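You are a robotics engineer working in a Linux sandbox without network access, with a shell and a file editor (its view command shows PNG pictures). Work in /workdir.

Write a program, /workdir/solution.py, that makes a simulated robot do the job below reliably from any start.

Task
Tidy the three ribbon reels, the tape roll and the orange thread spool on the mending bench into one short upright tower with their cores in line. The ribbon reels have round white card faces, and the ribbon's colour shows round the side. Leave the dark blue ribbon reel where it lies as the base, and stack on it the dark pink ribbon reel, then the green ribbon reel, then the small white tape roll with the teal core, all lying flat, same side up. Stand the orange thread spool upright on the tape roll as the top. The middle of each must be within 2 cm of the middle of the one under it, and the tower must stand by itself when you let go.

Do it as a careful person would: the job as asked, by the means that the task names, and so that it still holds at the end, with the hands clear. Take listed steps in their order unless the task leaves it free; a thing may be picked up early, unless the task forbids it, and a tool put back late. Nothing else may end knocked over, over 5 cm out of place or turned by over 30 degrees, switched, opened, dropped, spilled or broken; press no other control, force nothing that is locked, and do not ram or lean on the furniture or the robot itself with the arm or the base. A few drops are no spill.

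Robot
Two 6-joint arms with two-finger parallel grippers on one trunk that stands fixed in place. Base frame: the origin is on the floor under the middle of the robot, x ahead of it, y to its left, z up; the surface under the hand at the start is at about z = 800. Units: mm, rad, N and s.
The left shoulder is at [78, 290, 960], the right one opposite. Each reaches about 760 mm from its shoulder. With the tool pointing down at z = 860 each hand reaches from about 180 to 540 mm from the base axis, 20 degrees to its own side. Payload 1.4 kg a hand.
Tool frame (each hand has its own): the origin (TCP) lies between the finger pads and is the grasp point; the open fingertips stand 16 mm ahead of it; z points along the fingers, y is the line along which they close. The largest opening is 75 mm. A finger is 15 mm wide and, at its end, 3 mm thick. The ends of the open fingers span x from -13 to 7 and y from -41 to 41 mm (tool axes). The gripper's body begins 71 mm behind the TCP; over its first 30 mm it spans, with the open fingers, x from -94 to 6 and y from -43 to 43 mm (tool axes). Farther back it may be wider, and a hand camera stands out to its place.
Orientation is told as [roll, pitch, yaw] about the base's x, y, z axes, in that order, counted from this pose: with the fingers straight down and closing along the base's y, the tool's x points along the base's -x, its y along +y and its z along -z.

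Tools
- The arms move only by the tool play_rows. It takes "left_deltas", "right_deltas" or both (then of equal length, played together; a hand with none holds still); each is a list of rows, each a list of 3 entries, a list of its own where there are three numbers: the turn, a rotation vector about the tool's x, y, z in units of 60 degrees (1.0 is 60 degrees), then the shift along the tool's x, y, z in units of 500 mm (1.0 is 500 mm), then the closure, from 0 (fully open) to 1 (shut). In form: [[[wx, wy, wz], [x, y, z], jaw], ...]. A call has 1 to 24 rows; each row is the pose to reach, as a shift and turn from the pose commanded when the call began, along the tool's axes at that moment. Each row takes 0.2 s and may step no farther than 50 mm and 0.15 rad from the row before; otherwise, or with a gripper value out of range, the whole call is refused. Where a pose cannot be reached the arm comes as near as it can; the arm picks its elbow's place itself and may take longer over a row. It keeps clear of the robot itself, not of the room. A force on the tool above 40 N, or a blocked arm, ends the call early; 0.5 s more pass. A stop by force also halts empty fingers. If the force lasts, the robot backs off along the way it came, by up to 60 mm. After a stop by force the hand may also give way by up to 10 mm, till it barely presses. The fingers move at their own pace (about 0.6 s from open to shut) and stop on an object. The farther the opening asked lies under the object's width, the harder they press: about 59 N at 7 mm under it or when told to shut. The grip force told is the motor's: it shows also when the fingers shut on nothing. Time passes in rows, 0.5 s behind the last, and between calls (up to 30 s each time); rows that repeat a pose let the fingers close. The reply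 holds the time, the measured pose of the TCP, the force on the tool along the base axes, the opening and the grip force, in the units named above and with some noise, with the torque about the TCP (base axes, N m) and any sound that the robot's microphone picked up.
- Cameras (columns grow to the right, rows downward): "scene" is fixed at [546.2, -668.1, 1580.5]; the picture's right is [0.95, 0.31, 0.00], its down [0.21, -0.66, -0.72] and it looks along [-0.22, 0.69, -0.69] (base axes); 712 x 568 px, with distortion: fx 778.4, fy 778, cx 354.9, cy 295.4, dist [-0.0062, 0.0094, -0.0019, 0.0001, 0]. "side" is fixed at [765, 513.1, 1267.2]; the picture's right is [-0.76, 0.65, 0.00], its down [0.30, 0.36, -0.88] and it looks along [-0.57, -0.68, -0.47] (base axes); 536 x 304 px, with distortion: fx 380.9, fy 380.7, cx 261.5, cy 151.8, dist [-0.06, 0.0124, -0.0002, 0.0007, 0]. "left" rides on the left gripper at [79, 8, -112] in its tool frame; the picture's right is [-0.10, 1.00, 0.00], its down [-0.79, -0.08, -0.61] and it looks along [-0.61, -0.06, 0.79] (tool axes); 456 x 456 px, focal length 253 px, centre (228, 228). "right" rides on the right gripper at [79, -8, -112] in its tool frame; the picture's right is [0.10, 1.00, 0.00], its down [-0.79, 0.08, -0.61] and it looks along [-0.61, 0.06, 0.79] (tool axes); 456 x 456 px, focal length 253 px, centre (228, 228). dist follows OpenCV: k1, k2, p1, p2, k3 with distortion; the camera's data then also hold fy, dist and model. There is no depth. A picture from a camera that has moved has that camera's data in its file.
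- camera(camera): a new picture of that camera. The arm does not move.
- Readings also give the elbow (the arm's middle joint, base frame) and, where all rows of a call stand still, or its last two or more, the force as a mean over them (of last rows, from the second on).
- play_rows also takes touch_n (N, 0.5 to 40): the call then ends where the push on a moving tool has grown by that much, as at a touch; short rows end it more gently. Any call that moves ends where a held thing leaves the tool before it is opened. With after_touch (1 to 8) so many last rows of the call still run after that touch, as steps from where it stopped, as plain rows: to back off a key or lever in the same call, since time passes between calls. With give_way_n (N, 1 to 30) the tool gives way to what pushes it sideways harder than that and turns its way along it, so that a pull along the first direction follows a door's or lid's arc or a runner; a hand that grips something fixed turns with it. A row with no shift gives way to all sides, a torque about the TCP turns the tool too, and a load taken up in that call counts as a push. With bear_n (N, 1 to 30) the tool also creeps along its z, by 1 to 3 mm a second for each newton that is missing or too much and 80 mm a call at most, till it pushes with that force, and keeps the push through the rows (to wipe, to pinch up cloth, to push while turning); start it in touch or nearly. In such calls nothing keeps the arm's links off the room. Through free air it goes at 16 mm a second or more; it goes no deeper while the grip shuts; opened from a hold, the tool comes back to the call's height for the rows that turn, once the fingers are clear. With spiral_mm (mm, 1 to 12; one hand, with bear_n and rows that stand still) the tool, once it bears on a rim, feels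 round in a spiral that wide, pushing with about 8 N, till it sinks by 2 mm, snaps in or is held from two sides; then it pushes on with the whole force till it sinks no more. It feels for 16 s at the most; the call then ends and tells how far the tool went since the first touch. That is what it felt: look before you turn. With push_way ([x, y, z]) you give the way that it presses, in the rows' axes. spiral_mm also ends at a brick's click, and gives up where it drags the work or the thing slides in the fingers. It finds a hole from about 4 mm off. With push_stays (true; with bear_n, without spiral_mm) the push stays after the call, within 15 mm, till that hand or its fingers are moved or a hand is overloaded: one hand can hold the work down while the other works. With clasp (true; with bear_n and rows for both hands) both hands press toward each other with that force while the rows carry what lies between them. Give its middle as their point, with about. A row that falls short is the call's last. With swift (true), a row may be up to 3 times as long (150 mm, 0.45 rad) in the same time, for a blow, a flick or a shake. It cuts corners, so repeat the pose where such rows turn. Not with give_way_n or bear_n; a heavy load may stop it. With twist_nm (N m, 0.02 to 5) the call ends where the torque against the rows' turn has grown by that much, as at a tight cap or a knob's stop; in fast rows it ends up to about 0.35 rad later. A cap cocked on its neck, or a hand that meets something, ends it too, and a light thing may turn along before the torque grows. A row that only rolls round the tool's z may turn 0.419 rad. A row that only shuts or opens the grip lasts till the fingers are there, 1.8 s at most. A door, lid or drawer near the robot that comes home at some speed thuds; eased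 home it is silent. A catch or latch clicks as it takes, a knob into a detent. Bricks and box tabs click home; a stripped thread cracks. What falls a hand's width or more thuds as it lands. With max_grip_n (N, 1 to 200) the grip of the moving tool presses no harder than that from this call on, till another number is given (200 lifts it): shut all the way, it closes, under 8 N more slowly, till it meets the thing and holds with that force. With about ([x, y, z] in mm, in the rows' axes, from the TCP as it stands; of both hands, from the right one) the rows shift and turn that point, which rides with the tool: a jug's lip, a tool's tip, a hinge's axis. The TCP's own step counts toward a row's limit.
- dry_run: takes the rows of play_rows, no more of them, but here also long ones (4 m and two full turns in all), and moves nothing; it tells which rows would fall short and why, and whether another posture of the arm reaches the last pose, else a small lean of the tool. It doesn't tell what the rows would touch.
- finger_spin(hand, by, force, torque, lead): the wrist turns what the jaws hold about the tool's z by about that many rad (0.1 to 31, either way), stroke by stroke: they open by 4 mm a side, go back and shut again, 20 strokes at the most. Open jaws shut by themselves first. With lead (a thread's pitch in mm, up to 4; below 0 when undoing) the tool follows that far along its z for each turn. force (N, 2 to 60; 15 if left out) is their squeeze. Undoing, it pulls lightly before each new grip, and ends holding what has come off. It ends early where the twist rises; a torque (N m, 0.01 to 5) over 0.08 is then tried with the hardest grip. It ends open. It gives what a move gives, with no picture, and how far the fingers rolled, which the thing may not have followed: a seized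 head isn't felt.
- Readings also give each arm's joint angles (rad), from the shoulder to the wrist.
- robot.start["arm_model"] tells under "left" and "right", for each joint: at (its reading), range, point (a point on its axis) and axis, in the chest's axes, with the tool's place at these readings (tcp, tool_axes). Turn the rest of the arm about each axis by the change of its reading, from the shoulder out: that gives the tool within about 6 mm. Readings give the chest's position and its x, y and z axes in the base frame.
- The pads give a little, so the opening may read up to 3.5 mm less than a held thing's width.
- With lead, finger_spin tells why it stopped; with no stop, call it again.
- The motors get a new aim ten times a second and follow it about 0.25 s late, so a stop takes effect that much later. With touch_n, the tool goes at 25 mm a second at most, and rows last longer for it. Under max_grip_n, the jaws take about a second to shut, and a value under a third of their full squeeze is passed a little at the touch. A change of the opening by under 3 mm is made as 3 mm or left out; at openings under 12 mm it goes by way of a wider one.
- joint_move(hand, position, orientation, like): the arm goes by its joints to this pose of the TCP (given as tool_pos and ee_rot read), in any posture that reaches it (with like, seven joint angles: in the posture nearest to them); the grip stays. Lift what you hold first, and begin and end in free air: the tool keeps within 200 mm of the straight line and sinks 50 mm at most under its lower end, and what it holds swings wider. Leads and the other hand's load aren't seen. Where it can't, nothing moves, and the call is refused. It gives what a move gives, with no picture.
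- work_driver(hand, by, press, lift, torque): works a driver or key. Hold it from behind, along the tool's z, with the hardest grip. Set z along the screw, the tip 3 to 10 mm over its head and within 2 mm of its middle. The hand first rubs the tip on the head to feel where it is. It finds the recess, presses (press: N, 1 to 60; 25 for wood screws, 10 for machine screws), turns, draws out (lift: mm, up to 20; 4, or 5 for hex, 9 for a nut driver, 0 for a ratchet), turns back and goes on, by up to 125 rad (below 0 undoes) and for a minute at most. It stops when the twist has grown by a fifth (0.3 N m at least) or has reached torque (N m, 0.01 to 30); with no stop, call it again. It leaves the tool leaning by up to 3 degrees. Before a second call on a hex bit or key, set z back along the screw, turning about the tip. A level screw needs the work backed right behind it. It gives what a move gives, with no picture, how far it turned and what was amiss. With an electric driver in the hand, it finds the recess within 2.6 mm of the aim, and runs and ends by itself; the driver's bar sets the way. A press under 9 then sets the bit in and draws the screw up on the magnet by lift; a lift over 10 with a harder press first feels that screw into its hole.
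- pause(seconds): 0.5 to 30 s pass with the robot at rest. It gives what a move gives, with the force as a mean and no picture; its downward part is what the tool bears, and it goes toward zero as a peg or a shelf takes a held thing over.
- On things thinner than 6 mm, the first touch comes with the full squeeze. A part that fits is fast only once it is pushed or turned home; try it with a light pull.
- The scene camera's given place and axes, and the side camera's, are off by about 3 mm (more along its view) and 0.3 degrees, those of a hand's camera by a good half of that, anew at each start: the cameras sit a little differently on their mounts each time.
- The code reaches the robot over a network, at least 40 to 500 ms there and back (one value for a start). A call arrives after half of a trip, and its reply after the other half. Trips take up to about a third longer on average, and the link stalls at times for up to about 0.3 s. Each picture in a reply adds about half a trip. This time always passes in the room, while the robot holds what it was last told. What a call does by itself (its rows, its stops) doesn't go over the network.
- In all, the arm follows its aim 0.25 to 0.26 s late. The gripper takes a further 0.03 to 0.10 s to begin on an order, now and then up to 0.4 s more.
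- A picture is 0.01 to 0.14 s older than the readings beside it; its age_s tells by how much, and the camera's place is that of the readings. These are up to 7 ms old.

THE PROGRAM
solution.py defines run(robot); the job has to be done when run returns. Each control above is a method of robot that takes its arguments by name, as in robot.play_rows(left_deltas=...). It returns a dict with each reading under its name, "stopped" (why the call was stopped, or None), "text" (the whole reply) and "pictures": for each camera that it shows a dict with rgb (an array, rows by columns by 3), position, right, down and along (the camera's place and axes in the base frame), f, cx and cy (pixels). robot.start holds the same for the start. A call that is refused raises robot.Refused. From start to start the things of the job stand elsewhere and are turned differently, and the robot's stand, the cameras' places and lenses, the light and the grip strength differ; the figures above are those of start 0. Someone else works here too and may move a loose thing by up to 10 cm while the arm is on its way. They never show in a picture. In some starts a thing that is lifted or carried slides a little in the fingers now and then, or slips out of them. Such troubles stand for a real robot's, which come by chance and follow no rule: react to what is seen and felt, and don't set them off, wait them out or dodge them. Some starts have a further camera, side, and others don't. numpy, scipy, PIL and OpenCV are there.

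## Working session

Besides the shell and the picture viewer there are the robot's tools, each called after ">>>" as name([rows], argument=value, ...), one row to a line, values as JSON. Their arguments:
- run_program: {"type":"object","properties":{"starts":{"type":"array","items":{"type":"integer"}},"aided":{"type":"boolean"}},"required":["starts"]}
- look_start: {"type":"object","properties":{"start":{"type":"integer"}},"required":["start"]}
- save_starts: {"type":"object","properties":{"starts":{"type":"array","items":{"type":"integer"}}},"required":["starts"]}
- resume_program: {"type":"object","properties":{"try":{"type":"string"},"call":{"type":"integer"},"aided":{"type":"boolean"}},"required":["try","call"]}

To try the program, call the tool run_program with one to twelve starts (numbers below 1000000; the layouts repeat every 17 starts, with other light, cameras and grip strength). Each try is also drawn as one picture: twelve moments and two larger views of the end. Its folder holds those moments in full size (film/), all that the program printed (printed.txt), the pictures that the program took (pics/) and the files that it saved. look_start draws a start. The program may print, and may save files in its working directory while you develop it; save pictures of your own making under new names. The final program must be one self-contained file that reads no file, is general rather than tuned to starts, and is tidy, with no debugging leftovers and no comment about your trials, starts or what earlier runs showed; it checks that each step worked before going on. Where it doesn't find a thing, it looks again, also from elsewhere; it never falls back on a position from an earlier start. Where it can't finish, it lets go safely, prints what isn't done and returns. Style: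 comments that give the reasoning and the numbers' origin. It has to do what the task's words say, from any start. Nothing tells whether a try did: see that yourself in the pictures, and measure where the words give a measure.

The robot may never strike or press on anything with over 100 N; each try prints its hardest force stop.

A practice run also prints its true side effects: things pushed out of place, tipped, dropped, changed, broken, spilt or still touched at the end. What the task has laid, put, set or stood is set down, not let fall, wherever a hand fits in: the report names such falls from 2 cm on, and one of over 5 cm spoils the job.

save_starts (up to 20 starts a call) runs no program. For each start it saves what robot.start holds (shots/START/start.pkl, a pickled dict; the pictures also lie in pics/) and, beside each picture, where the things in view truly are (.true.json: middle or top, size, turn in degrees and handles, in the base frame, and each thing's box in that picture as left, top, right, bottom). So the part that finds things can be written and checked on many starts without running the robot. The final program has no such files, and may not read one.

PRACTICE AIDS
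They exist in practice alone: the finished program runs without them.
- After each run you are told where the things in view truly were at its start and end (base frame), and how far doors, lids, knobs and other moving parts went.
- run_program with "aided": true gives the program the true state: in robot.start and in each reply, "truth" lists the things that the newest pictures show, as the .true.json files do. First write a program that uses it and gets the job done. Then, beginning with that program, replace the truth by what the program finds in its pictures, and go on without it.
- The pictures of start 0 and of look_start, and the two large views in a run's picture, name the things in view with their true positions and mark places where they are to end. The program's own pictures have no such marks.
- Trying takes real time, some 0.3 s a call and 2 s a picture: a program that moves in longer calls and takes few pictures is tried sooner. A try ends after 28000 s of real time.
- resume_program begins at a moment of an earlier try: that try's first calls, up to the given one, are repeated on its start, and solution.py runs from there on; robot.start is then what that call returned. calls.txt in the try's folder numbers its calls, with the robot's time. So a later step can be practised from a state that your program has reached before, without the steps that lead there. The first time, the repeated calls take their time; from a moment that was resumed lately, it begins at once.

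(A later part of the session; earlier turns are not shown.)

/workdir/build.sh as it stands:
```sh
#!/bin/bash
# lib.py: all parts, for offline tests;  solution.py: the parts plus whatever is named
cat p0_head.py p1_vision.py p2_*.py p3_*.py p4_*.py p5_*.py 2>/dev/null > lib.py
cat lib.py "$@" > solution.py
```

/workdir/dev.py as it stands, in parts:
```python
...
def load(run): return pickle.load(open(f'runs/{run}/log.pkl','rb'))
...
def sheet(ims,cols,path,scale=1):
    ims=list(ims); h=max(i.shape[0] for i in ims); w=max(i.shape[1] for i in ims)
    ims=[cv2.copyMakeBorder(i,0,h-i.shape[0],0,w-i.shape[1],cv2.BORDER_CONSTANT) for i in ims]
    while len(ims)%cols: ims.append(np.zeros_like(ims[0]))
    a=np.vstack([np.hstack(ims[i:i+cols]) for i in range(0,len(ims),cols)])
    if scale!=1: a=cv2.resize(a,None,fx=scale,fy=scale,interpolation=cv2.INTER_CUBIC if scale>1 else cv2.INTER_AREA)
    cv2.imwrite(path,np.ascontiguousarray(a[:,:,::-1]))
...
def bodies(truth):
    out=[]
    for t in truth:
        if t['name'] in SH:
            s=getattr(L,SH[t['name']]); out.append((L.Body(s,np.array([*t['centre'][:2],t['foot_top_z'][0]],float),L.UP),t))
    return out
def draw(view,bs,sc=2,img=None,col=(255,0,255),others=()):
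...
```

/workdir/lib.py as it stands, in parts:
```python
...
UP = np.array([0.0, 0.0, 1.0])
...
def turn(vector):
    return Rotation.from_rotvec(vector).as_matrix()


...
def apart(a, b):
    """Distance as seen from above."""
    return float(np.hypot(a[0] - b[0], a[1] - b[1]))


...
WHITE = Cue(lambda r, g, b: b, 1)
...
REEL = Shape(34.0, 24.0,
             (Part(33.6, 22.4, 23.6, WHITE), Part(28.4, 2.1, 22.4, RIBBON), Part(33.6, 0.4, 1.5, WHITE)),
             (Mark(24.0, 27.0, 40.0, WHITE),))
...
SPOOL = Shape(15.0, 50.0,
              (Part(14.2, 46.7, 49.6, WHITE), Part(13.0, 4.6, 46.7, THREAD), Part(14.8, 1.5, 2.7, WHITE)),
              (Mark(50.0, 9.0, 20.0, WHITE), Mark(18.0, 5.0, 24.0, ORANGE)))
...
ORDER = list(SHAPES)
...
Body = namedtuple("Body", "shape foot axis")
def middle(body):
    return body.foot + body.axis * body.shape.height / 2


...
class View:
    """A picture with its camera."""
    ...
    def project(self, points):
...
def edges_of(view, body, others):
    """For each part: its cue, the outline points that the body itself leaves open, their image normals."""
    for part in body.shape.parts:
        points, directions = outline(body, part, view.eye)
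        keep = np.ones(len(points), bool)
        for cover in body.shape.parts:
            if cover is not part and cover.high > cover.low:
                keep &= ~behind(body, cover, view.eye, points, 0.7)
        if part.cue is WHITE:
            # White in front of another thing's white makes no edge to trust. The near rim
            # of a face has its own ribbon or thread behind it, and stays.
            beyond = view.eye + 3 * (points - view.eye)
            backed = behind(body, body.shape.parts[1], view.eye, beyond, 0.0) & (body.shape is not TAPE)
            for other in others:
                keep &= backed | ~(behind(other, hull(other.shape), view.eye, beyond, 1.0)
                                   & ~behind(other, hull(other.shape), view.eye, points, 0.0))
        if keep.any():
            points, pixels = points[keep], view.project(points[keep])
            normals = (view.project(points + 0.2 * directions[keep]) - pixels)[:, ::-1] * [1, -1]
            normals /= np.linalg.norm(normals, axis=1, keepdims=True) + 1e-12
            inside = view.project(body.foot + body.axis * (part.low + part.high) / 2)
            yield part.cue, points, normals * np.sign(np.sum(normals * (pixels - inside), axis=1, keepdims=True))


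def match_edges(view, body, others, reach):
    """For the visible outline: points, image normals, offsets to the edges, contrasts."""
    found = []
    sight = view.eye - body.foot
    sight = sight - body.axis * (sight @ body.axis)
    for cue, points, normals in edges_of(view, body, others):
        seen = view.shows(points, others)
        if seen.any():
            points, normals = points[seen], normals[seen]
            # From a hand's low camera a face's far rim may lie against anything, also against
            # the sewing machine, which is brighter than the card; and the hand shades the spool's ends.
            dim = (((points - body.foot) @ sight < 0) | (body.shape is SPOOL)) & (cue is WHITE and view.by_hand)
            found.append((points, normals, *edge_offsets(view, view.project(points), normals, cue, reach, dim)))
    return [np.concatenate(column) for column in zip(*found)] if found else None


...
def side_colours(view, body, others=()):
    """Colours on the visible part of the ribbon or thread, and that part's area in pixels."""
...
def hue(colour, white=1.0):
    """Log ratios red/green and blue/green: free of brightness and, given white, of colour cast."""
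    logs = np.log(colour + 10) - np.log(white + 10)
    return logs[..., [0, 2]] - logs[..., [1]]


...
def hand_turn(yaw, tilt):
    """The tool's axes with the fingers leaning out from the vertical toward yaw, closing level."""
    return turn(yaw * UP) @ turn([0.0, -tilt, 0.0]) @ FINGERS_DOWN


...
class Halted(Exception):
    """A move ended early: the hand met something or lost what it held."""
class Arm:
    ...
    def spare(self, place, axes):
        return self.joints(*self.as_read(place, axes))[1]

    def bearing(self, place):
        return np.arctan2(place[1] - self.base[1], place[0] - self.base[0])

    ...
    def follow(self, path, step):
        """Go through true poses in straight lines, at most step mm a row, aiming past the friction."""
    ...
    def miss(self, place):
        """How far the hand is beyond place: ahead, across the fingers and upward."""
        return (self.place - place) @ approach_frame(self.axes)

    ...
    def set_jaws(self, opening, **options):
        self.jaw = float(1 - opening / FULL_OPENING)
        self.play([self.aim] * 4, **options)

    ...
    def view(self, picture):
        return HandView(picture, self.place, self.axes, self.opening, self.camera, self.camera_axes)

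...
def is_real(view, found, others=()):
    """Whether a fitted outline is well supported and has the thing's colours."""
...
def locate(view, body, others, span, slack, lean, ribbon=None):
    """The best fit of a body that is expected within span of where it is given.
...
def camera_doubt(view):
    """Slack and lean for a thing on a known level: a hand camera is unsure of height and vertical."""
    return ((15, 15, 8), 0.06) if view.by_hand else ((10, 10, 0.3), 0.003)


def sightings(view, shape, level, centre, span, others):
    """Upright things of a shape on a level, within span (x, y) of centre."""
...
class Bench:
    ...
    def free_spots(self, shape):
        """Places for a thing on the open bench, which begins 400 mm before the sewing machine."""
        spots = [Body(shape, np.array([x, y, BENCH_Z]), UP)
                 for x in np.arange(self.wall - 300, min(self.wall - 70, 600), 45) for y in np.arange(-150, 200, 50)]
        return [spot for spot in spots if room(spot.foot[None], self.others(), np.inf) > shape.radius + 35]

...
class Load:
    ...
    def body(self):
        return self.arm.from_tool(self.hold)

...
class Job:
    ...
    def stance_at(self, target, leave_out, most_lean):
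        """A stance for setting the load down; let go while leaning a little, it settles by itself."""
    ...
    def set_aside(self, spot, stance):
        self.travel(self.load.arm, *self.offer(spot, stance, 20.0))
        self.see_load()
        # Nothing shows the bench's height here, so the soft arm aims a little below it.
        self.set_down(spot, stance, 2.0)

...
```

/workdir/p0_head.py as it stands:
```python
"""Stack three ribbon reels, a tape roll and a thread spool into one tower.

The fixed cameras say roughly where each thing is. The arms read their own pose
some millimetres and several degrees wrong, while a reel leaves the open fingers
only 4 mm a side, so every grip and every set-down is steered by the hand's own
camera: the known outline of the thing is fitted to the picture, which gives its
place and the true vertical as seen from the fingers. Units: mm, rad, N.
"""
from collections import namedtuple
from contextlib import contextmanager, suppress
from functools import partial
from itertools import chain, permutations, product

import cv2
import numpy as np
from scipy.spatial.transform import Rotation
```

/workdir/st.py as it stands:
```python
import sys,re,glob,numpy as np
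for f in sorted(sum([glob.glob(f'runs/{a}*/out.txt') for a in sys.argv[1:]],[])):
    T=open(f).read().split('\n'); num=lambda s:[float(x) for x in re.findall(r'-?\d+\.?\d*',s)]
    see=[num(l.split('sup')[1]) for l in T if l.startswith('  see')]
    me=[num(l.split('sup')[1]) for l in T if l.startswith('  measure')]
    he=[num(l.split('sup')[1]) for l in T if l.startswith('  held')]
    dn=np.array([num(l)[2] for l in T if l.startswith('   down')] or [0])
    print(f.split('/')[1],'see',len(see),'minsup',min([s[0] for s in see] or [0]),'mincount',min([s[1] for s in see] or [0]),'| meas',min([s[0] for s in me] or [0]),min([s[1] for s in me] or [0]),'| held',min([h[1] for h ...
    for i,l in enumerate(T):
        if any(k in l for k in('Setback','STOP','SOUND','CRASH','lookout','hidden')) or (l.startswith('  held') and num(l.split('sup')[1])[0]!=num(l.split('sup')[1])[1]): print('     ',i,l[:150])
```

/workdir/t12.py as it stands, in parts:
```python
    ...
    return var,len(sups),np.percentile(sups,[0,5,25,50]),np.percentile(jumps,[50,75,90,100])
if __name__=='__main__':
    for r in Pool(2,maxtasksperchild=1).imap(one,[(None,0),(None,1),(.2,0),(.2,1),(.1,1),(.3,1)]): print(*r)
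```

>>> run_program(starts=[71,72,73,74,77,79], aided=true)

```text
start 71: the program ran to its end; ended at 291 s after 141 calls; force stops 0; side effects: none; picture: runs/011_start71/film.png
truly, at the start (base frame, mm): ribbon reel middle [478.0, -200.0, 812.0], turned -176.0 degrees; ribbon reel middle [572.0, -49.0, 812.0], turned 157.0 degrees; ribbon reel middle [404.0, 167.0, 812.0], turned -64.0 degrees; surgical tape roll middle [646.0, 143.0, 806.0], turned -111.0 degrees; thread spool middle [594.0, -191.0, 825.0], turned -143.0 degrees; cloth patch middle [656.0, 303.0, 801.0], its own corners [[720.0, 234.0, 801.0], [723.0, 362.0, 802.0], [596.0, 370.0, 803.0], [593.0, 242.0, 802.0]], 100% lying open; sewing start button middle [745.0, 140.0, 970.0], slid to -0.0 (shut 0.0, open 3.0)
truly, at the end (base frame, mm): ribbon reel middle [571.0, -52.0, 836.0], turned -153.0 degrees; ribbon reel middle [572.0, -49.0, 812.0], turned 157.0 degrees; ribbon reel middle [567.0, -53.0, 860.0], turned -91.0 degrees; surgical tape roll middle [569.0, -55.0, 878.0], turned -132.0 degrees; thread spool middle [572.0, -54.0, 910.0], turned -114.0 degrees; leather tag middle [630.0, -340.0, 802.0], turned 87.0 degrees; notions chest top left drawer middle [520.0, -529.0, 634.0], slid to 0.0 (shut 0.0, open 384.0); cloth patch middle [656.0, 303.0, 801.0], its own corners [[720.0, 234.0, 801.0], [723.0, 362.0, 802.0], [596.0, 370.0, 803.0], [593.0, 242.0, 802.0]], 100% lying open; tailor chalk middle [685.0, 429.0, 803.0], turned 110.0 degrees; empty bobbin middle [650.0, -260.0, 806.0], turned 90.0 degrees; eyelet press plunger middle [730.0, -440.0, 984.0], slid to -0.0 (shut 0.0, open 29.0)
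truly, parts that move: sewing start button slides from 0 (shut) to 3 (open) mm: -0 at the start, -0 to -0 on the way, -0 at the end; mending chest top right drawer slides from 0 (shut) to 384 (open) mm: 0 at the start, 0 to 0 on the way, 0 at the end; sewing machine power switch turns from 0 (shut) to 36 (open) degrees: -0 at the start, -0 to -0 on the way, -0 at the end; sewing speed dial turns from 0 (shut) to 120 (open) degrees: 60 at the start, 60 to 60 on the way, 60 at the end; sewing machine handwheel turns from 0 (shut) to 360 (open) degrees: 0 at the start, 0 to 0 on the way, 0 at the end; eyelet press plunger slides from 0 (shut) to 29 (open) mm: -0 at the start, -0 to -0 on the way, -0 at the end; presser foot slides from 0 (shut) to 26 (open) mm: 0.1 at the start, 0.1 to 0.1 on the way, 0.1 at the end; bobbin winder lever turns from 0 (shut) to 36 (open) degrees: -0 at the start, -0 to -0 on the way, -0 at the end
 ': [574, -45, 824], 'green': [571, -46, 848], 'tape ': [574, -47, 872], 'spool': [573, -46, 885]} []
The tower stands.

start 72: the program ran to its end; ended at 218 s after 126 calls; force stops 0; side effects: none; picture: runs/011_start72/film.png
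truly, at the start (base frame, mm): ribbon reel middle [329.0, -105.0, 812.0], turned -136.0 degrees; ribbon reel middle [458.0, 48.0, 812.0], turned -177.0 degrees; ribbon reel middle [463.0, 258.0, 812.0], turned -133.0 degrees; surgical tape roll middle [557.0, 199.0, 806.0], turned 94.0 degrees; thread spool middle [454.0, -145.0, 825.0], turned -150.0 degrees; cloth patch middle [606.0, 303.0, 801.0], its own corners [[670.0, 234.0, 801.0], [673.0, 362.0, 802.0], [546.0, 370.0, 803.0], [543.0, 242.0, 802.0]], 100% lying open; sewing speed dial middle [672.0, -145.0, 1010.0], turned to 60.0 degrees (shut 0.0, open 120.0); empty bobbin middle [600.0, -260.0, 806.0], turned 90.0 degrees; sewing machine power switch middle [670.0, -145.0, 882.0], turned to -0.0 degrees (shut 0.0, open 36.0)
truly, at the end (base frame, mm): ribbon reel middle [455.0, 50.0, 836.0], turned -111.0 degrees; ribbon reel middle [458.0, 48.0, 812.0], turned -177.0 degrees; ribbon reel middle [451.0, 50.0, 860.0], turned -161.0 degrees; surgical tape roll middle [450.0, 50.0, 878.0], turned 73.0 degrees; thread spool middle [450.0, 51.0, 910.0], turned -113.0 degrees; leather tag middle [580.0, -340.0, 802.0], turned 87.0 degrees; cloth patch middle [606.0, 303.0, 801.0], its own corners [[670.0, 234.0, 801.0], [673.0, 362.0, 802.0], [546.0, 370.0, 803.0], [543.0, 242.0, 802.0]], 100% lying open; eyelet press plunger middle [680.0, -440.0, 984.0], slid to -0.0 (shut 0.0, open 29.0); notions chest top left drawer middle [470.0, -529.0, 634.0], slid to 0.0 (shut 0.0, open 384.0); empty bobbin middle [600.0, -260.0, 806.0], turned 90.0 degrees; mending chest top right drawer middle [470.0, 528.0, 634.0], slid to 0.0 (shut 0.0, open 384.0); leather tag middle [665.0, -340.0, 802.0], turned 96.0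 degrees; empty bobbin middle [650.0, -260.0, 806.0], turned 90.0 degrees
truly, parts that move: sewing speed dial turns from 0 (shut) to 120 (open) degrees: 60 at the start, 60 to 60 on the way, 60 at the end; sewing machine power switch turns from 0 (shut) to 36 (open) degrees: -0 at the start, -0 to -0 on the way, -0 at the end; eyelet press plunger slides from 0 (shut) to 29 (open) mm: -0 at the start, -0 to -0 on the way, -0 at the end; presser foot slides from 0 (shut) to 26 (open) mm: 0.1 at the start, 0.1 to 0.1 on the way, 0.1 at the end; sewing start button slides from 0 (shut) to 3 (open) mm: -0 at the start, -0 to -0 on the way, -0 at the end; mending chest top right drawer slides from 0 (shut) to 384 (open) mm: 0 at the start, 0 to 0 on the way, 0 at the end; bobbin winder turns from 0 (shut) to 360 (open) degrees: 0 at the start, 0 to 0 on the way, 0 at the end; sewing machine handwheel turns from 0 (shut) to 360 (open) degrees: 0 at the start, 0 to 0 on the way, 0 at the end
pink ': [451, 52, 824], 'green': [449, 54, 848], 'tape ': [448, 54, 872], 'spool': [445, 55, 885]} []
The tower stands.

start 73: the program ran to its end; ended at 215 s after 128 calls; force stops 0; side effects: none; picture: runs/011_start73/film.png
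truly, at the start (base frame, mm): ribbon reel middle [347.0, -151.0, 812.0], turned 95.0 degrees; ribbon reel middle [342.0, 37.0, 812.0], turned -33.0 degrees; ribbon reel middle [445.0, 153.0, 812.0], turned 98.0 degrees; surgical tape roll middle [417.0, 240.0, 806.0], turned 60.0 degrees; thread spool middle [506.0, -87.0, 825.0], turned 7.0 degrees
truly, at the end (base frame, mm): ribbon reel middle [343.0, 44.0, 836.0], turned 109.0 degrees; ribbon reel middle [342.0, 37.0, 812.0], turned -33.0 degrees; ribbon reel middle [340.0, 46.0, 860.0], turned 75.0 degrees; surgical tape roll middle [339.0, 47.0, 878.0], turned 26.0 degrees; thread spool middle [340.0, 49.0, 910.0], turned 36.0 degrees; tailor chalk middle [542.0, 479.0, 803.0], turned 110.0 degrees; leather tag middle [630.0, -290.0, 802.0], turned 87.0 degrees; notions chest top left drawer middle [520.0, -479.0, 634.0], slid to 0.0 (shut 0.0, open 384.0); cloth patch middle [656.0, 353.0, 801.0], its own corners [[720.0, 284.0, 801.0], [723.0, 412.0, 802.0], [596.0, 420.0, 803.0], [593.0, 292.0, 802.0]], 100% lying open; eyelet press plunger middle [730.0, -390.0, 984.0], slid to -0.0 (shut 0.0, open 29.0)
truly, parts that move: notions chest top left drawer slides from 0 (shut) to 384 (open) mm: 0 at the start, 0 to 0 on the way, 0 at the end; eyelet press plunger slides from 0 (shut) to 29 (open) mm: -0 at the start, -0 to -0 on the way, -0 at the end; sewing speed dial turns from 0 (shut) to 120 (open) degrees: 60 at the start, 60 to 60 on the way, 60 at the end; sewing start button slides from 0 (shut) to 3 (open) mm: -0 at the start, -0 to -0 on the way, -0 at the end; presser foot slides from 0 (shut) to 26 (open) mm: 0.1 at the start, 0.1 to 0.1 on the way, 0.1 at the end; sewing machine power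 switch turns from 0 (shut) to 36 (open) degrees: -0 at the start, -0 to -0 on the way, -0 at the end; sewing machine handwheel turns from 0 (shut) to 360 (open) degrees: 0 at the start, 0 to 0 on the way, 0 at the end; bobbin winder lever turns from 0 (shut) to 36 (open) degrees: -0 at the start, -0 to -0 on the way, -0 at the end
pink ': [340, 39, 824], 'green': [337, 42, 848], 'tape ': [337, 43, 872], 'spool': [338, 42, 885]} []
The tower stands.

start 74: the program ran to its end; ended at 397 s after 192 calls; force stops 0; side effects: none; picture: runs/011_start74/film.png
truly, at the start (base frame, mm): ribbon reel middle [343.0, -67.0, 812.0], turned -160.0 degrees; ribbon reel middle [457.0, -38.0, 812.0], turned 13.0 degrees; ribbon reel middle [288.0, 132.0, 812.0], turned 99.0 degrees; surgical tape roll middle [594.0, 46.0, 806.0], turned -2.0 degrees; thread spool middle [556.0, -53.0, 825.0], turned -43.0 degrees; sewing speed dial middle [672.0, -195.0, 1010.0], turned to 60.0 degrees (shut 0.0, open 120.0); cloth patch middle [606.0, 253.0, 801.0], its own corners [[670.0, 184.0, 801.0], [673.0, 312.0, 802.0], [546.0, 320.0, 803.0], [543.0, 192.0, 802.0]], 100% lying open; sewing machine power switch middle [671.0, -195.0, 882.0], turned to -0.0 degrees (shut 0.0, open 36.0); sewing start button middle [695.0, 90.0, 970.0], slid to -0.0 (shut 0.0, open 3.0); empty bobbin middle [600.0, -310.0, 806.0], turned 90.0 degrees; wound bobbin middle [692.0, 90.0, 852.0], turned 90.0 degrees; leather tag middle [580.0, -390.0, 802.0], turned 87.0 degrees; empty bobbin middle [650.0, -310.0, 806.0], turned 90.0 degrees; tailor chalk middle [610.0, 379.0, 803.0], turned 110.0 degrees
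truly, at the end (base frame, mm): ribbon reel middle [456.0, -35.0, 836.0], turned -148.0 degrees; ribbon reel middle [457.0, -38.0, 812.0], turned 13.0 degrees; ribbon reel middle [454.0, -32.0, 860.0], turned 95.0 degrees; surgical tape roll middle [455.0, -35.0, 878.0], turned -37.0 degrees; thread spool middle [455.0, -33.0, 910.0], turned -4.0 degrees; leather tag middle [580.0, -390.0, 802.0], turned 87.0 degrees; tailor chalk middle [610.0, 379.0, 803.0], turned 110.0 degrees; empty bobbin middle [600.0, -310.0, 806.0], turned 90.0 degrees; eyelet press plunger middle [680.0, -490.0, 984.0], slid to -0.0 (shut 0.0, open 29.0); cloth patch middle [606.0, 253.0, 801.0], its own corners [[670.0, 184.0, 801.0], [673.0, 312.0, 802.0], [546.0, 320.0, 803.0], [543.0, 192.0, 802.0]], 100% lying open; notions chest top left drawer middle [470.0, -578.0, 634.0], slid to 0.0 (shut 0.0, open 384.0); leather tag middle [665.0, -390.0, 802.0], turned 96.0 degrees; empty bobbin middle [650.0, -310.0, 806.0], turned 90.0 degrees
truly, parts that move: sewing speed dial turns from 0 (shut) to 120 (open) degrees: 60 at the start, 60 to 60 on the way, 60 at the end; sewing machine power switch turns from 0 (shut) to 36 (open) degrees: -0 at the start, -0 to -0 on the way, -0 at the end; sewing start button slides from 0 (shut) to 3 (open) mm: -0 at the start, -0 to -0 on the way, -0 at the end; eyelet press plunger slides from 0 (shut) to 29 (open) mm: -0 at the start, -0 to -0 on the way, -0 at the end; presser foot slides from 0 (shut) to 26 (open) mm: 0.1 at the start, 0.1 to 0.1 on the way, 0.1 at the end; sewing machine handwheel turns from 0 (shut) to 360 (open) degrees: 0 at the start, 0 to 0 on the way, 0 at the end; notions chest top left drawer slides from 0 (shut) to 384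 (open) mm: 0 at the start, 0 to 0 on the way, 0 at the end; bobbin winder turns from 0 (shut) to 360 (open) degrees: 0 at the start, 0 to 0 on the way, 0 at the end
 ': [454, -32, 824], 'green': [452, -29, 848], 'tape ': [454, -32, 872], 'spool': [451, -31, 885]} []
The tower stands.

start 77: the program ran to its end; ended at 294 s after 150 calls; force stops 0; side effects: none; picture: runs/011_start77/film.png
truly, at the start (base frame, mm): ribbon reel middle [356.0, -114.0, 812.0], turned -119.0 degrees; ribbon reel middle [517.0, 123.0, 812.0], turned 173.0 degrees; ribbon reel middle [385.0, 182.0, 812.0], turned -43.0 degrees; surgical tape roll middle [606.0, 140.0, 806.0], turned -177.0 degrees; thread spool middle [540.0, 41.0, 825.0], turned -137.0 degrees; leather tag middle [580.0, -290.0, 802.0], turned 87.0 degrees; eyelet press plunger middle [680.0, -390.0, 984.0], slid to -0.0 (shut 0.0, open 29.0); sewing start button middle [695.0, 190.0, 970.0], slid to -0.0 (shut 0.0, open 3.0); notions chest top left drawer middle [470.0, -478.0, 634.0], slid to 0.0 (shut 0.0, open 384.0); cloth patch middle [606.0, 353.0, 801.0], its own corners [[670.0, 284.0, 801.0], [672.0, 412.0, 802.0], [546.0, 420.0, 803.0], [543.0, 292.0, 802.0]], 100% lying open; empty bobbin middle [600.0, -210.0, 806.0], turned 90.0 degrees; wound bobbin middle [692.0, 190.0, 852.0], turned 90.0 degrees
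truly, at the end (base frame, mm): ribbon reel middle [516.0, 123.0, 836.0], turned -85.0 degrees; ribbon reel middle [517.0, 123.0, 812.0], turned 173.0 degrees; ribbon reel middle [511.0, 124.0, 860.0], turned -44.0 degrees; surgical tape roll middle [510.0, 124.0, 878.0], turned 168.0 degrees; thread spool middle [508.0, 126.0, 910.0], turned -134.0 degrees; leather tag middle [580.0, -290.0, 802.0], turned 87.0 degrees; cloth patch middle [606.0, 353.0, 801.0], its own corners [[670.0, 284.0, 801.0], [672.0, 412.0, 802.0], [546.0, 420.0, 803.0], [543.0, 292.0, 802.0]], 100% lying open; notions chest top left drawer middle [470.0, -478.0, 634.0], slid to 0.0 (shut 0.0, open 384.0); eyelet press plunger middle [680.0, -390.0, 984.0], slid to -0.0 (shut 0.0, open 29.0); empty bobbin middle [600.0, -210.0, 806.0], turned 90.0 degrees; leather tag middle [665.0, -290.0, 802.0], turned 96.0 degrees
truly, parts that move: eyelet press plunger slides from 0 (shut) to 29 (open) mm: -0 at the start, -0 to -0 on the way, -0 at the end; sewing start button slides from 0 (shut) to 3 (open) mm: -0 at the start, -0 to -0 on the way, -0 at the end; notions chest top left drawer slides from 0 (shut) to 384 (open) mm: 0 at the start, 0 to 0 on the way, 0 at the end; presser foot slides from 0 (shut) to 26 (open) mm: 0.1 at the start, 0.1 to 0.1 on the way, 0.1 at the end; sewing machine power switch turns from 0 (shut) to 36 (open) degrees: -0 at the start, -0 to -0 on the way, -0 at the end; sewing speed dial turns from 0 (shut) to 120 (open) degrees: 60 at the start, 60 to 60 on the way, 60 at the end; bobbin winder turns from 0 (shut) to 360 (open) degrees: 0 at the start, 0 to 0 on the way, 0 at the end; bobbin winder lever turns from 0 (shut) to 36 (open) degrees: -0 at the start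, -0 to -0 on the way, -0 at the end
 ': [512, 121, 824], 'green': [510, 122, 848], 'tape ': [510, 121, 872], 'spool': [505, 122, 885]} []
The tower stands.

start 79: the program ran to its end; ended at 218 s after 133 calls; force stops 0; side effects: none; picture: runs/011_start79/film.png
truly, at the start (base frame, mm): ribbon reel middle [535.0, -103.0, 812.0], turned -26.0 degrees; ribbon reel middle [542.0, -10.0, 812.0], turned 2.0 degrees; ribbon reel middle [559.0, 113.0, 812.0], turned -73.0 degrees; surgical tape roll middle [641.0, 120.0, 806.0], turned -150.0 degrees; thread spool middle [662.0, 19.0, 825.0], turned 148.0 degrees; leather tag middle [630.0, -340.0, 802.0], turned 87.0 degrees; cloth patch middle [656.0, 303.0, 801.0], its own corners [[720.0, 234.0, 801.0], [723.0, 362.0, 802.0], [596.0, 370.0, 803.0], [593.0, 242.0, 802.0]], 100% lying open; sewing start button middle [745.0, 140.0, 970.0], slid to -0.0 (shut 0.0, open 3.0)
truly, at the end (base frame, mm): ribbon reel middle [539.0, -12.0, 836.0], turned -39.0 degrees; ribbon reel middle [542.0, -10.0, 812.0], turned 2.0 degrees; ribbon reel middle [538.0, -10.0, 860.0], turned -85.0 degrees; surgical tape roll middle [540.0, -10.0, 878.0], turned -167.0 degrees; thread spool middle [541.0, -11.0, 910.0], turned -172.0 degrees; leather tag middle [630.0, -340.0, 802.0], turned 87.0 degrees; notions chest top left drawer middle [520.0, -528.0, 634.0], slid to 0.0 (shut 0.0, open 384.0); cloth patch middle [656.0, 303.0, 801.0], its own corners [[720.0, 234.0, 801.0], [723.0, 362.0, 802.0], [596.0, 370.0, 803.0], [593.0, 242.0, 802.0]], 100% lying open; empty bobbin middle [650.0, -260.0, 806.0], turned 90.0 degrees; eyelet press plunger middle [730.0, -440.0, 984.0], slid to -0.0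 (shut 0.0, open 29.0)
truly, parts that move: sewing start button slides from 0 (shut) to 3 (open) mm: -0 at the start, -0 to -0 on the way, -0 at the end; mending chest top right drawer slides from 0 (shut) to 384 (open) mm: 0 at the start, 0 to 0 on the way, 0 at the end; sewing machine power switch turns from 0 (shut) to 36 (open) degrees: -0 at the start, -0 to -0 on the way, -0 at the end; sewing speed dial turns from 0 (shut) to 120 (open) degrees: 60 at the start, 60 to 60 on the way, 60 at the end; sewing machine handwheel turns from 0 (shut) to 360 (open) degrees: 0 at the start, 0 to 0 on the way, 0 at the end; eyelet press plunger slides from 0 (shut) to 29 (open) mm: -0 at the start, -0 to -0 on the way, -0 at the end; bobbin winder lever turns from 0 (shut) to 36 (open) degrees: -0 at the start, -0 to -0 on the way, -0 at the end; presser foot slides from 0 (shut) to 26 (open) mm: 0.1 at the start, 0.1 to 0.1 on the way, 0.1 at the end
pink ': [538, -6, 824], 'green': [538, -4, 848], 'tape ': [541, -5, 872], 'spool': [537, -3, 885]} []
The tower stands.
```

```bash
cd /workdir && python3 st.py 011 && for s in 71 72 73 74 77 79; do echo == $s; awk '/INJECT/{f=1} f' runs/011_start$s/out.txt | grep -v 'miss\|down' | cut -c1-190 | head -24; done
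```

```text
011_start71 see 29 minsup 85.0 mincount 44.0 | meas 81.0 41.0 | held 75.0 | down -1.7 1.4 | The tower stands.
      36   hidden ['tape roll']
      73   hidden ['tape roll']
      117   held off [-3.1 -0.6 -1.1] lean [ 0.1 -0.5  0. ] sup 74 98 82 w 28.8
      119 Setback: injected
      135   held off [-1.8 -2.3 -2.1] lean [-0.4  0.   0. ] sup 75 89 75 w 28.8
011_start72 see 27 minsup 82.0 mincount 41.0 | meas 97.0 21.0 | held 84.0 | down -1.5 0.9 | The tower stands.
      106 Setback: injected
011_start73 see 30 minsup 87.0 mincount 45.0 | meas 98.0 16.0 | held 88.0 | down -1.2 -0.2 | The tower stands.
      121 Setback: injected
011_start74 see 33 minsup 84.0 mincount 37.0 | meas 96.0 18.0 | held 79.0 | down -1.4 2.8 | The tower stands.
      1   hidden ['spool']
      3   lookout 380.0 120.0 ['spool']
      5   lookout 380.0 -120.0 ['spool']
      45   hidden ['spool']
      47   lookout 380.0 120.0 ['spool']
      49   lookout 380.0 -120.0 ['spool']
      83   hidden ['spool']
      85   lookout 380.0 120.0 ['spool']
      87   lookout 380.0 -120.0 ['spool']
      109   held off [0.7 0.1 2.7] lean [-0.3 -0.5  0. ] sup 53 79 59 w 41.0
      124   hidden ['spool']
      126   lookout 380.0 120.0 ['spool']
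      128   lookout 380.0 -120.0 ['spool']
      146 Setback: injected
      165   held off [-4.  -1.1 -1.2] lean [ 0.   0.2 -0. ] sup 61 87 71 w 28.0
011_start77 see 34 minsup 83.0 mincount 40.0 | meas 86.0 27.0 | held 79.0 | down -2.1 2.3 | The tower stands.
      141 Setback: injected
011_start79 see 32 minsup 78.0 mincount 47.0 | meas 88.0 42.0 | held 84.0 | down -1.7 1.8 | The tower stands.
      123 Setback: injected
      137   held off [-2.7  1.8 -1.9] lean [ 0.3 -0.2  0. ] sup 66 89 68 w 28.4
== 71
INJECT [345.  28. 817.] [0.44 0.52 0.73] cams ['scene']
Setback: injected
      #115 scene []
survey {'blue ': [577, -43, 800], 'pink ': [574, -45, 824], 'green': [571, -46, 848], 'tape ': [573, -47, 872], 'spool': [361, 60, 800]} []
PLAN spool right cost 0.8 tilt 40.0 grip 0.0 spot None
      #118 right []
  see spool off [  3.1 -11.6   1.9] lean [-0.2 -0.2  0. ] sup 87 72
      #120 right []
  see spool off [ 0.8 -1.9 -0.9] lean [-0. -0.  0.] sup 90 74
      #122 right []
  see spool off [-0.3  0.4  0. ] lean [-0. -0.  0.] sup 90 74
      #124 right []
  see spool off [ 0.4  0.6 -0.4] lean [-0.  0.  0.] sup 89 75
      #127 right [([349.0, 45.0, 846.0], 0)]
  held off [-1.8 -2.3 -2.1] lean [-0.4  0.   0. ] sup 75 89 75 w 28.8
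      #130 right [([559.0, -56.0, 944.0], 1)]
  held off [-0. -0.  0.] lean [ 0.  -0.5  0. ] sup 90 90 76 w 28.8
  see green reel off [-1.1 -5.4  0.6] lean [ 0.4  0.1 -0. ] sup 96 70
  measure tape roll [ 1.2 -0.2 -0.3] sup 100 41
      #132 right [([567.0, -57.0, 922.0], 1)]
  held off [-0. -0. -0.] lean [ 0.3 -0.3  0. ] sup 96 96 69 w 28.8
  see green reel off [ 0.5 -0.3 -0.7] lean [-0.  0.  0.] sup 97 66
      #134 right [([567.0, -53.0, 860.0], 0), ([569.0, -55.0, 878.0], 0), ([572.0, -54.0, 910.0], 0)]
  held off [-0. -0. -0.] lean [-0.3  0.4  0. ] sup 99 99 66 w 28.8
== 72
INJECT [319.   9. 823.] [ 0.47 -0.43  0.77] cams ['scene', 'side']
Setback: injected
      #98 scene []
      #99 side []
survey {'blue ': [454, 52, 800], 'pink ': [451, 52, 824], 'green': [449, 54, 848], 'tape ': [448, 54, 872], 'spool': [318, 12, 800]} []
PLAN spool left cost 0.0 tilt 25.0 grip 0.0 spot None
      #102 left []
  see spool off [ -1.3 -10.4   1.4] lean [ 0.1  0.4 -0. ] sup 85 70
      #104 left []
  see spool off [0.5 0.1 0.7] lean [ 0.  0. -0.] sup 83 68
      #106 left []
  see spool off [1.2 1.4 0.1] lean [-0.  0.  0.] sup 82 67
      #108 left []
  see spool off [ 0.4 -0.3 -0. ] lean [ 0.  0. -0.] sup 91 75
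      #110 left []
  see spool off [-1.2 -0.1 -0.6] lean [-0. -0.  0.] sup 91 75
      #113 left [([318.0, 16.0, 848.0], 1)]
  held off [ 0.6 -0.5  1.3] lean [-0.7 -0.4  0. ] sup 85 85 70 w 28.9
      #115 left [([438.0, 59.0, 945.0], 1)]
  held off [-0.  0.  0.] lean [-0.1 -0.1  0. ] sup 91 91 68 w 28.9
  see green reel off [ 0.8 -3.  -0.9] lean [-0.5 -0.3  0. ] sup 99 69
  measure tape roll [-0.6  0.4  0.1] sup 100 21
      #117 left [([449.0, 52.0, 922.0], 1)]
  held off [-0.  0. -0.] lean [ 0.4 -0.   0. ] sup 93 93 63 w 28.9
== 73
INJECT [ 469. -135.  819.] [ 0.22 -0.6   0.77] cams ['scene', 'side']
Setback: injected
      #104 scene []
      #105 side []
survey {'blue ': [342, 38, 800], 'pink ': [340, 39, 824], 'green': [337, 42, 848], 'tape ': [341, 46, 872], 'spool': [462, -120, 800]} []
PLAN spool right cost 0.0 tilt 25.0 grip 0.0 spot None
      #108 right []
  see spool off [-1.4  0.5  0.5] lean [ 0.4 -0.2  0. ] sup 95 76
      #110 right []
  see spool off [ 0.1  0.2 -0.3] lean [ 0.  0. -0.] sup 89 73
      #112 right []
  see spool off [ 0.2  0.3 -0.4] lean [-0. -0.  0.] sup 88 72
      #115 right [([452.0, -126.0, 847.0], 0)]
  held off [-0.8 -0.5  0.1] lean [ 0.2 -0.1  0. ] sup 94 94 77 w 29.0
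      #117 right [([335.0, 30.0, 940.0], 1)]
  held off [-0. -0. -0.] lean [ 0.2 -0.3  0. ] sup 95 95 70 w 29.0
  see green reel off [-1.4 12.   3.1] lean [-0.5 -0.6  0. ] sup 100 70
  measure tape roll [-3.6 -2.7 -0.2] sup 100 16
      #119 right [([338.0, 44.0, 923.0], 1)]
  held off [-0. -0. -0.] lean [ 0.1  0.1 -0. ] sup 94 94 65 w 29.0
  see green reel off [-0.1  0.7  0.2] lean [-0. -0.  0.] sup 100 70
      #121 right [([341.0, 49.0, 910.0], 1)]
  held off [-0. -0. -0.] lean [-0.3  0.   0. ] sup 97 97 63 w 29.0
      #124 right [([340.0, 49.0, 910.0], 0)]
== 74
INJECT [ 515. -173.  825.] [-0.2   0.61  0.77] cams ['scene']
Setback: injected
      #165 scene []
survey {'blue ': [456, -34, 800], 'pink ': [454, -32, 824], 'green': [452, -29, 848], 'tape ': [456, -30, 872], 'spool': [528, -191, 800]} []
PLAN spool right cost 0.0 tilt 25.0 grip 0.0 spot None
      #168 right []
  see spool off [-2.2  3.9 -2. ] lean [-0.2  0.5  0. ] sup 84 67
      #170 right []
  see spool off [ 0.3 -0.  -0. ] lean [-0.  0.  0.] sup 84 69
      #172 right []
  see spool off [ 0.7 -1.6  0.1] lean [ 0.  0. -0.] sup 87 71
      #174 right []
  see spool off [-0.1 -0.7  0. ] lean [ 0.  0. -0.] sup 87 71
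      #176 right []
  see spool off [-1.4 -0.7  0.9] lean [ 0.  -0.1  0. ] sup 94 77
      #179 right [([517.0, -197.0, 846.0], 1)]
  held off [-4.  -1.1 -1.2] lean [ 0.   0.2 -0. ] sup 61 87 71 w 28.0
      #181 right [([444.0, -41.0, 942.0], 1)]
  held off [-0. -0. -0.] lean [-0.1 -0.1  0. ] sup 88 88 64 w 28.0
  see green reel off [0.9 2.7 0.9] lean [ 0.2 -1.2  0. ] sup 100 68
  measure tape roll [-1.8 -1.6  0.3] sup 100 18
      #183 right [([454.0, -33.0, 924.0], 2)]
  held off [-0. -0. -0.] lean [-0.2  0.4  0. ] sup 88 88 60 w 28.0
  see green reel off [ 1.8 -2.  -0.7] lean [-0.  0.  0.] sup 97 61
== 77
INJECT [ 360. -136.  822.] [ 0.29 -0.57  0.77] cams ['scene', 'side']
Setback: injected
      #123 scene []
      #124 side []
survey {'blue ': [513, 122, 800], 'pink ': [512, 121, 824], 'green': [510, 122, 848], 'tape ': [511, 120, 872], 'spool': [352, -132, 800]} []
PLAN spool left cost 0.0 tilt 25.0 grip 0.0 spot None
      #127 left []
  see spool off [1.  1.3 2.3] lean [ 0.5 -0.1  0. ] sup 99 80
      #129 left []
  see spool off [2.4 0.9 0. ] lean [ 0.  0. -0.] sup 93 77
      #131 left []
  see spool off [ 0.2 -0.  -0.1] lean [-0.  0.  0.] sup 95 78
      #133 left []
  see spool off [-0.5 -1.4  0.5] lean [-0.1 -0.   0. ] sup 91 75
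      #136 left [([349.0, -121.0, 845.0], 1)]
  held off [-1.3  1.9 -1.7] lean [-0. -0.  0.] sup 83 83 68 w 28.4
      #139 left [([498.0, 124.0, 946.0], 1)]
  held off [-0.  0.  0.] lean [-0.2 -0.   0. ] sup 81 81 59 w 28.4
  see green reel off [-1.2  4.2 -2.7] lean [-0.6 -0.6  0. ] sup 92 60
  measure tape roll [-0.3  1.8 -1.4] sup 100 27
      #141 left [([505.0, 128.0, 919.0], 2)]
  held off [-0.  0.  0.] lean [-0.3 -0.6  0. ] sup 80 80 52 w 28.4
  see green reel off [-0.  -0.2  0.2] lean [ 0.  0. -0.] sup 94 58
      #143 left [([509.0, 126.0, 910.0], 2)]
== 79
INJECT [516.  80. 826.] [0.25 0.59 0.77] cams ['scene', 'side']
Setback: injected
      #107 scene []
      #108 side []
survey {'blue ': [540, -3, 800], 'pink ': [538, -6, 824], 'green': [538, -4, 848], 'tape ': [540, -5, 872], 'spool': [510, 73, 800]} []
PLAN spool left cost 1.1 tilt 40.0 grip 0.0 spot None
      #111 left []
  see spool off [-1.  -0.1  4.5] lean [ 1.1  0.9 -0. ] sup 81 59
      #113 left []
  see spool off [ 2.   0.9 -1.5] lean [-0. -0.  0.] sup 86 64
      #115 left []
  see spool off [ 0.4 -3.1 -0.4] lean [-0.   0.1  0. ] sup 92 70
      #118 left [([503.0, 72.0, 845.0], 1)]
  held off [-2.7  1.8 -1.9] lean [ 0.3 -0.2  0. ] sup 66 89 68 w 28.4
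      #120 left [([528.0, -7.0, 944.0], 1)]
  held off [-0.  0. -0.] lean [ 0.  -0.2  0. ] sup 94 94 80 w 28.4
  see green reel off [2.  3.2 1.3] lean [-0.7  0.4  0. ] sup 88 65
  measure tape roll [ 1.1  0.  -1.1] sup 100 42
      #122 left [([536.0, -9.0, 921.0], 1)]
  held off [-0. -0. -0.] lean [-0.2 -0.4  0. ] sup 92 92 67 w 28.4
  see green reel off [ 1.7  0.9 -0.4] lean [ 0. -0.  0.] sup 82 61
      #124 left [([537.0, -8.0, 921.0], 1)]
  held off [-0. -0. -0.] lean [-0.3 -0.6  0. ] sup 89 89 65 w 28.4
  see green reel off [0.6 0.5 0.2] lean [ 0.  -0.1  0. ] sup 85 63
```

```bash
cd /workdir && python3 - <<'E'
from dev import *
log=load('011_start74')
ims=[]
k=0
for i,(n,kk,r) in enumerate(log):
    if 'scene' in r.get('pictures',{}):
        v=L.View(r['pictures']['scene']); bs=bodies(r['truth']); sp=[b for b,t in bs if b.shape is L.SPOOL]
        if not sp: print(i,'no spool'); continue
        o=[b for b,t in bs if b.shape is not L.SPOOL]
        f=L.locate(v,sp[0],o,16,*L.camera_doubt(v))
        col=L.side_colours(v,f.body,o)[0]
        print(i,f.body.foot-sp[0].foot,f.support,f.count,L.is_real(v,f,o),np.median(col,axis=0) if len(col) else None, L.hue(np.median(col,axis=0))@[1,-1] if len(col) else None)
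        if k<2:
            im=draw(v,[f.body],sc=5,others=o); c=(v.project(L.middle(sp[0]))*5).astype(int); ims.append(im[c[1]-300:c[1]+300,c[0]-350:c[0]+350]); k+=1
sheet(ims,2,'viz/a.png')
E
```

```text
0 [-0.22  4.87  0.02] 0.6428571428571429 45 False [88.03 52.18 30.74] 0.8779807090759277
3 [-0.21  4.87  0.02] 0.5857142857142857 41 False [87.07 51.79 30.48] 0.8746623992919922
8 [-0.3   4.83  0.02] 0.6 42 False [92.16 54.06 31.99] 0.8891048431396484
24 [-0.23  4.83  0.02] 0.6428571428571429 45 False [91.51 53.71 31.47] 0.8951663970947266
36 [-0.22  4.85  0.02] 0.6 42 False [91.44 53.96 31.95] 0.8828983306884766
48 [-0.11  4.9   0.02] 0.5857142857142857 41 False [87.23 51.79 30.13] 0.8849010467529297
52 [-0.3   4.85  0.02] 0.5857142857142857 41 False [91.67 53.83 31.23] 0.9024760723114014
67 [-0.28  4.85  0.02] 0.5857142857142857 41 False [92.59 54.65 32.01] 0.8928425312042236
75 [-0.26  4.84  0.02] 0.5857142857142857 41 False [92.03 53.94 32.12] 0.8847324848175049
87 [-0.13  4.82  0.02] 0.6 42 False [86.62 51.54 31.03] 0.8565363883972168
91 [-0.3   4.86  0.02] 0.6 42 False [91.95 53.83 31.39] 0.9013576507568359
130 [-0.18  4.84  0.02] 0.6 42 False [90.49 53.05 31.25] 0.890371561050415
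134 [-0.28  4.88  0.02] 0.5857142857142857 41 False [92.51 54.39 31.36] 0.907766580581665
165 [0.71 3.38 0.01] 0.7972972972972973 59 True [87.98 46.86 19.87] 1.1877872943878174
192 [-1.68  4.05  0.02] 0.8571428571428571 48 True [101.43  55.17  26.77] 1.1088063716888428
```

View /workdir/viz/a.png

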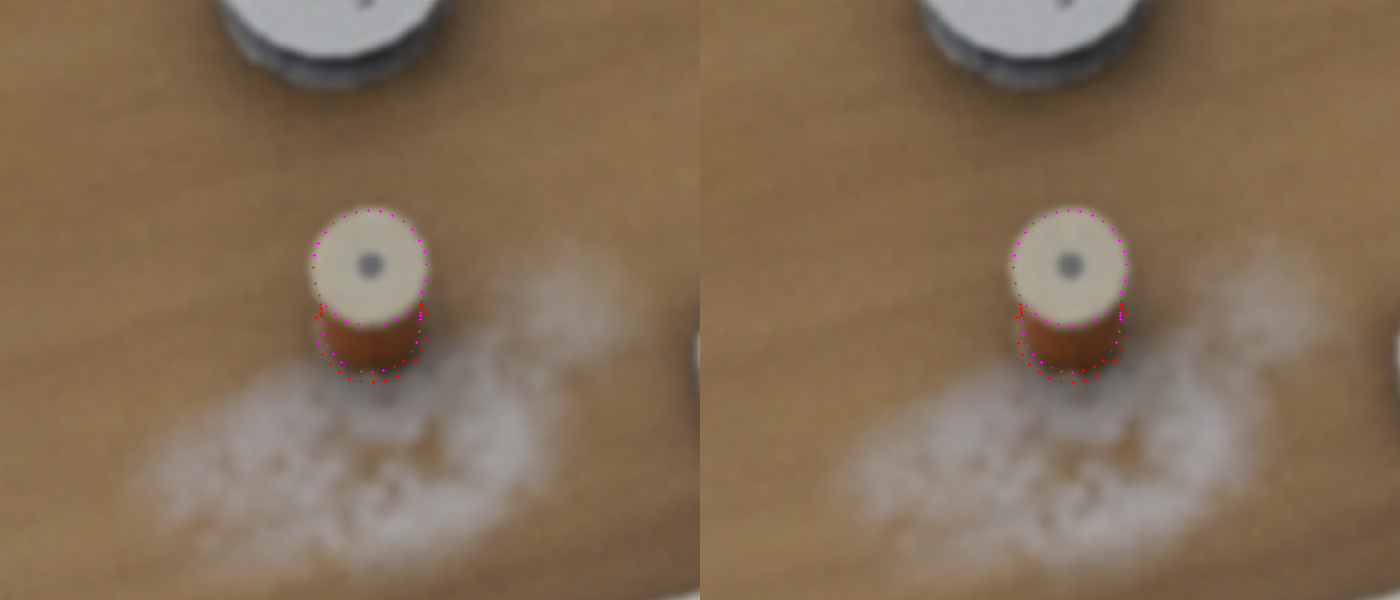

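```bash
cd /workdir && cat > t14.py <<'E'
# fixed cameras: support of the true spool, and false sightings, for variants
from dev import *
import glob,sys,inspect
from multiprocessing import Pool
def one(var):
    if var==1: exec(inspect.getsource(L.match_edges).replace('(((points - body.foot) @ sight < 0) | (body.shape is SPOOL)) & (cue is WHITE and view.by_hand)','((((points - body.foot) @ sight < 0) & view.by_hand) | (body.shape is SPOOL)) & (cue is WHITE)'),L.__dict__)
    if var==2: exec(inspect.getsource(L.edges_of).replace('for part in body.shape.parts:','for part in body.shape.parts[:2 if body.shape is SPOOL and not view.by_hand else 3]:',1),L.__dict__)
    res={'scene':[],'side':[]}; false=[]; miss=[]
    for d in sorted(glob.glob('runs/01*')+glob.glob('runs/00[5-9]*')):
        try: st=load(d[5:])[0][2]
        except: continue
        bs=bodies(st['truth']); sp=[b for b,t in bs if b.shape is L.SPOOL]
        if not sp: continue
        for c in res:
            if c not in st['pictures']: continue
            v=L.View(st['pictures'][c]); o=[b for b,t in bs if b.shape is not L.SPOOL]
            f=L.locate(v,sp[0],o,16,*L.camera_doubt(v)); col=L.side_colours(v,f.body,o)[0]
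            res[c].append((f.support,f.count,L.apart(f.body.foot,sp[0].foot),L.hue(np.median(col,axis=0))@[1,-1] if len(col) else 0))
            S=L.sightings(v,L.SPOOL,800.,L.BENCH_MIDDLE,L.BENCH_SPAN,[])
            false+=[(d[5:],c,b.foot.round().tolist()) for b in S if L.apart(b.foot,sp[0].foot)>30]
            if not any(L.apart(b.foot,sp[0].foot)<30 for b in S): miss.append((d[5:],c))
    return var,{c:(len(res[c]),np.percentile(res[c],[0,5,25,50,100],axis=0).T.round(2).tolist()) for c in res},false,miss
if __name__=='__main__':
    for r in Pool(2,maxtasksperchild=1).imap(one,[0,1,2]): print(*r,sep='\n   ')
E
time python3 t14.py
```

```text
0
   {'scene': (50, [[0.64, 0.76, 0.84, 0.89, 0.98], [45.0, 59.45, 66.0, 71.0, 82.0], [1.12, 1.62, 3.1, 4.98, 14.75], [0.88, 1.28, 1.35, 1.43, 1.71]]), 'side': (48, [[0.0, 0.67, 0.78, 0.82, 0.99], [0.0, 53.0, 62.75, 69.0, 85.0], [0.0, 1.58, 2.7, 5.0, 17.56], [1.24, 1.3, 1.37, 1.44, 1.66]])}
   []
   [('011_start74', 'scene')]
1
   {'scene': (50, [[0.71, 0.75, 0.78, 0.84, 0.93], [50.0, 55.9, 63.0, 66.0, 76.0], [1.12, 1.62, 3.09, 4.91, 14.8], [0.88, 1.28, 1.35, 1.43, 1.72]]), 'side': (48, [[0.55, 0.72, 0.77, 0.8, 0.94], [47.0, 51.0, 61.75, 67.0, 79.0], [0.77, 1.84, 3.01, 5.88, 18.2], [1.24, 1.29, 1.37, 1.44, 1.67]])}
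   [('007_start12', 'side', [822.0, -270.0, 800.0]), ('008_start23', 'side', [575.0, -78.0, 800.0])]
   [('008_start23', 'side')]
2
   {'scene': (50, [[0.79, 0.89, 0.93, 0.95, 1.0], [42.0, 48.35, 57.0, 60.0, 66.0], [1.27, 1.69, 3.17, 4.95, 14.8], [0.88, 1.28, 1.35, 1.43, 1.71]]), 'side': (48, [[0.0, 0.8, 0.93, 0.96, 1.0], [0.0, 44.0, 60.0, 63.5, 68.0], [0.0, 1.46, 2.71, 5.08, 17.98], [1.24, 1.29, 1.37, 1.44, 1.66]])}
   [('007_start12', 'side', [821.0, -268.0, 800.0]), ('007_start3', 'side', [770.0, -322.0, 800.0]), ('008_start23', 'side', [575.0, -77.0, 800.0])]
   [('008_start23', 'side')]
real	1m10.795s
user	2m0.998s
sys	0m6.497s
```

```bash
cd /workdir && cat > inject2.py <<'E'


# dev only: set the spool aside and push it over when it is first carried
_run2 = run
_deliver = Job.deliver
def run(robot):
    rng = np.random.default_rng(int(robot.start['pictures']['scene']['rgb'].sum()))
    todo = [1]
    def deliver(s):
        if todo and s.load.name == 'spool':
            todo.pop(); arm = s.load.arm
            spots = [p for p in s.bench.free_spots(REEL) if apart(p.foot, s.bench.at[ORDER[0]].foot) > 125]
            for k in rng.permutation(len(spots)):
                spot = Body(SPOOL, spots[k].foot, UP)
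                stance = s.stance_at(spot, (), 4)
                if stance and arm.spare(spot.foot + [50, 0, 120], hand_turn(arm.bearing(spot.foot), 0.3)) > 0: break
            s.set_aside(spot, stance)
            arm.set_jaws(0.0)
            foot = s.bench.at['spool'].foot
            way_ = turn(rng.uniform(0, 6.28) * UP)[:, 0]
            a = hand_turn(arm.bearing(foot), 0.3)
            p = foot + 56 * UP
            arm.follow([(p - 42 * way_ + 40 * UP, a), (p - 42 * way_, a)], 15.0)
            arm.follow([(p + 15 * way_, a)], 10.0)
            print('INJECT', foot.round(), way_.round(2))
            raise Halted('injected')
        _deliver(s)
    Job.deliver = deliver
    _run2(robot)
E
./build.sh devwrap.py inject2.py && python3 -c "import solution"
```

```text
(no output)
```

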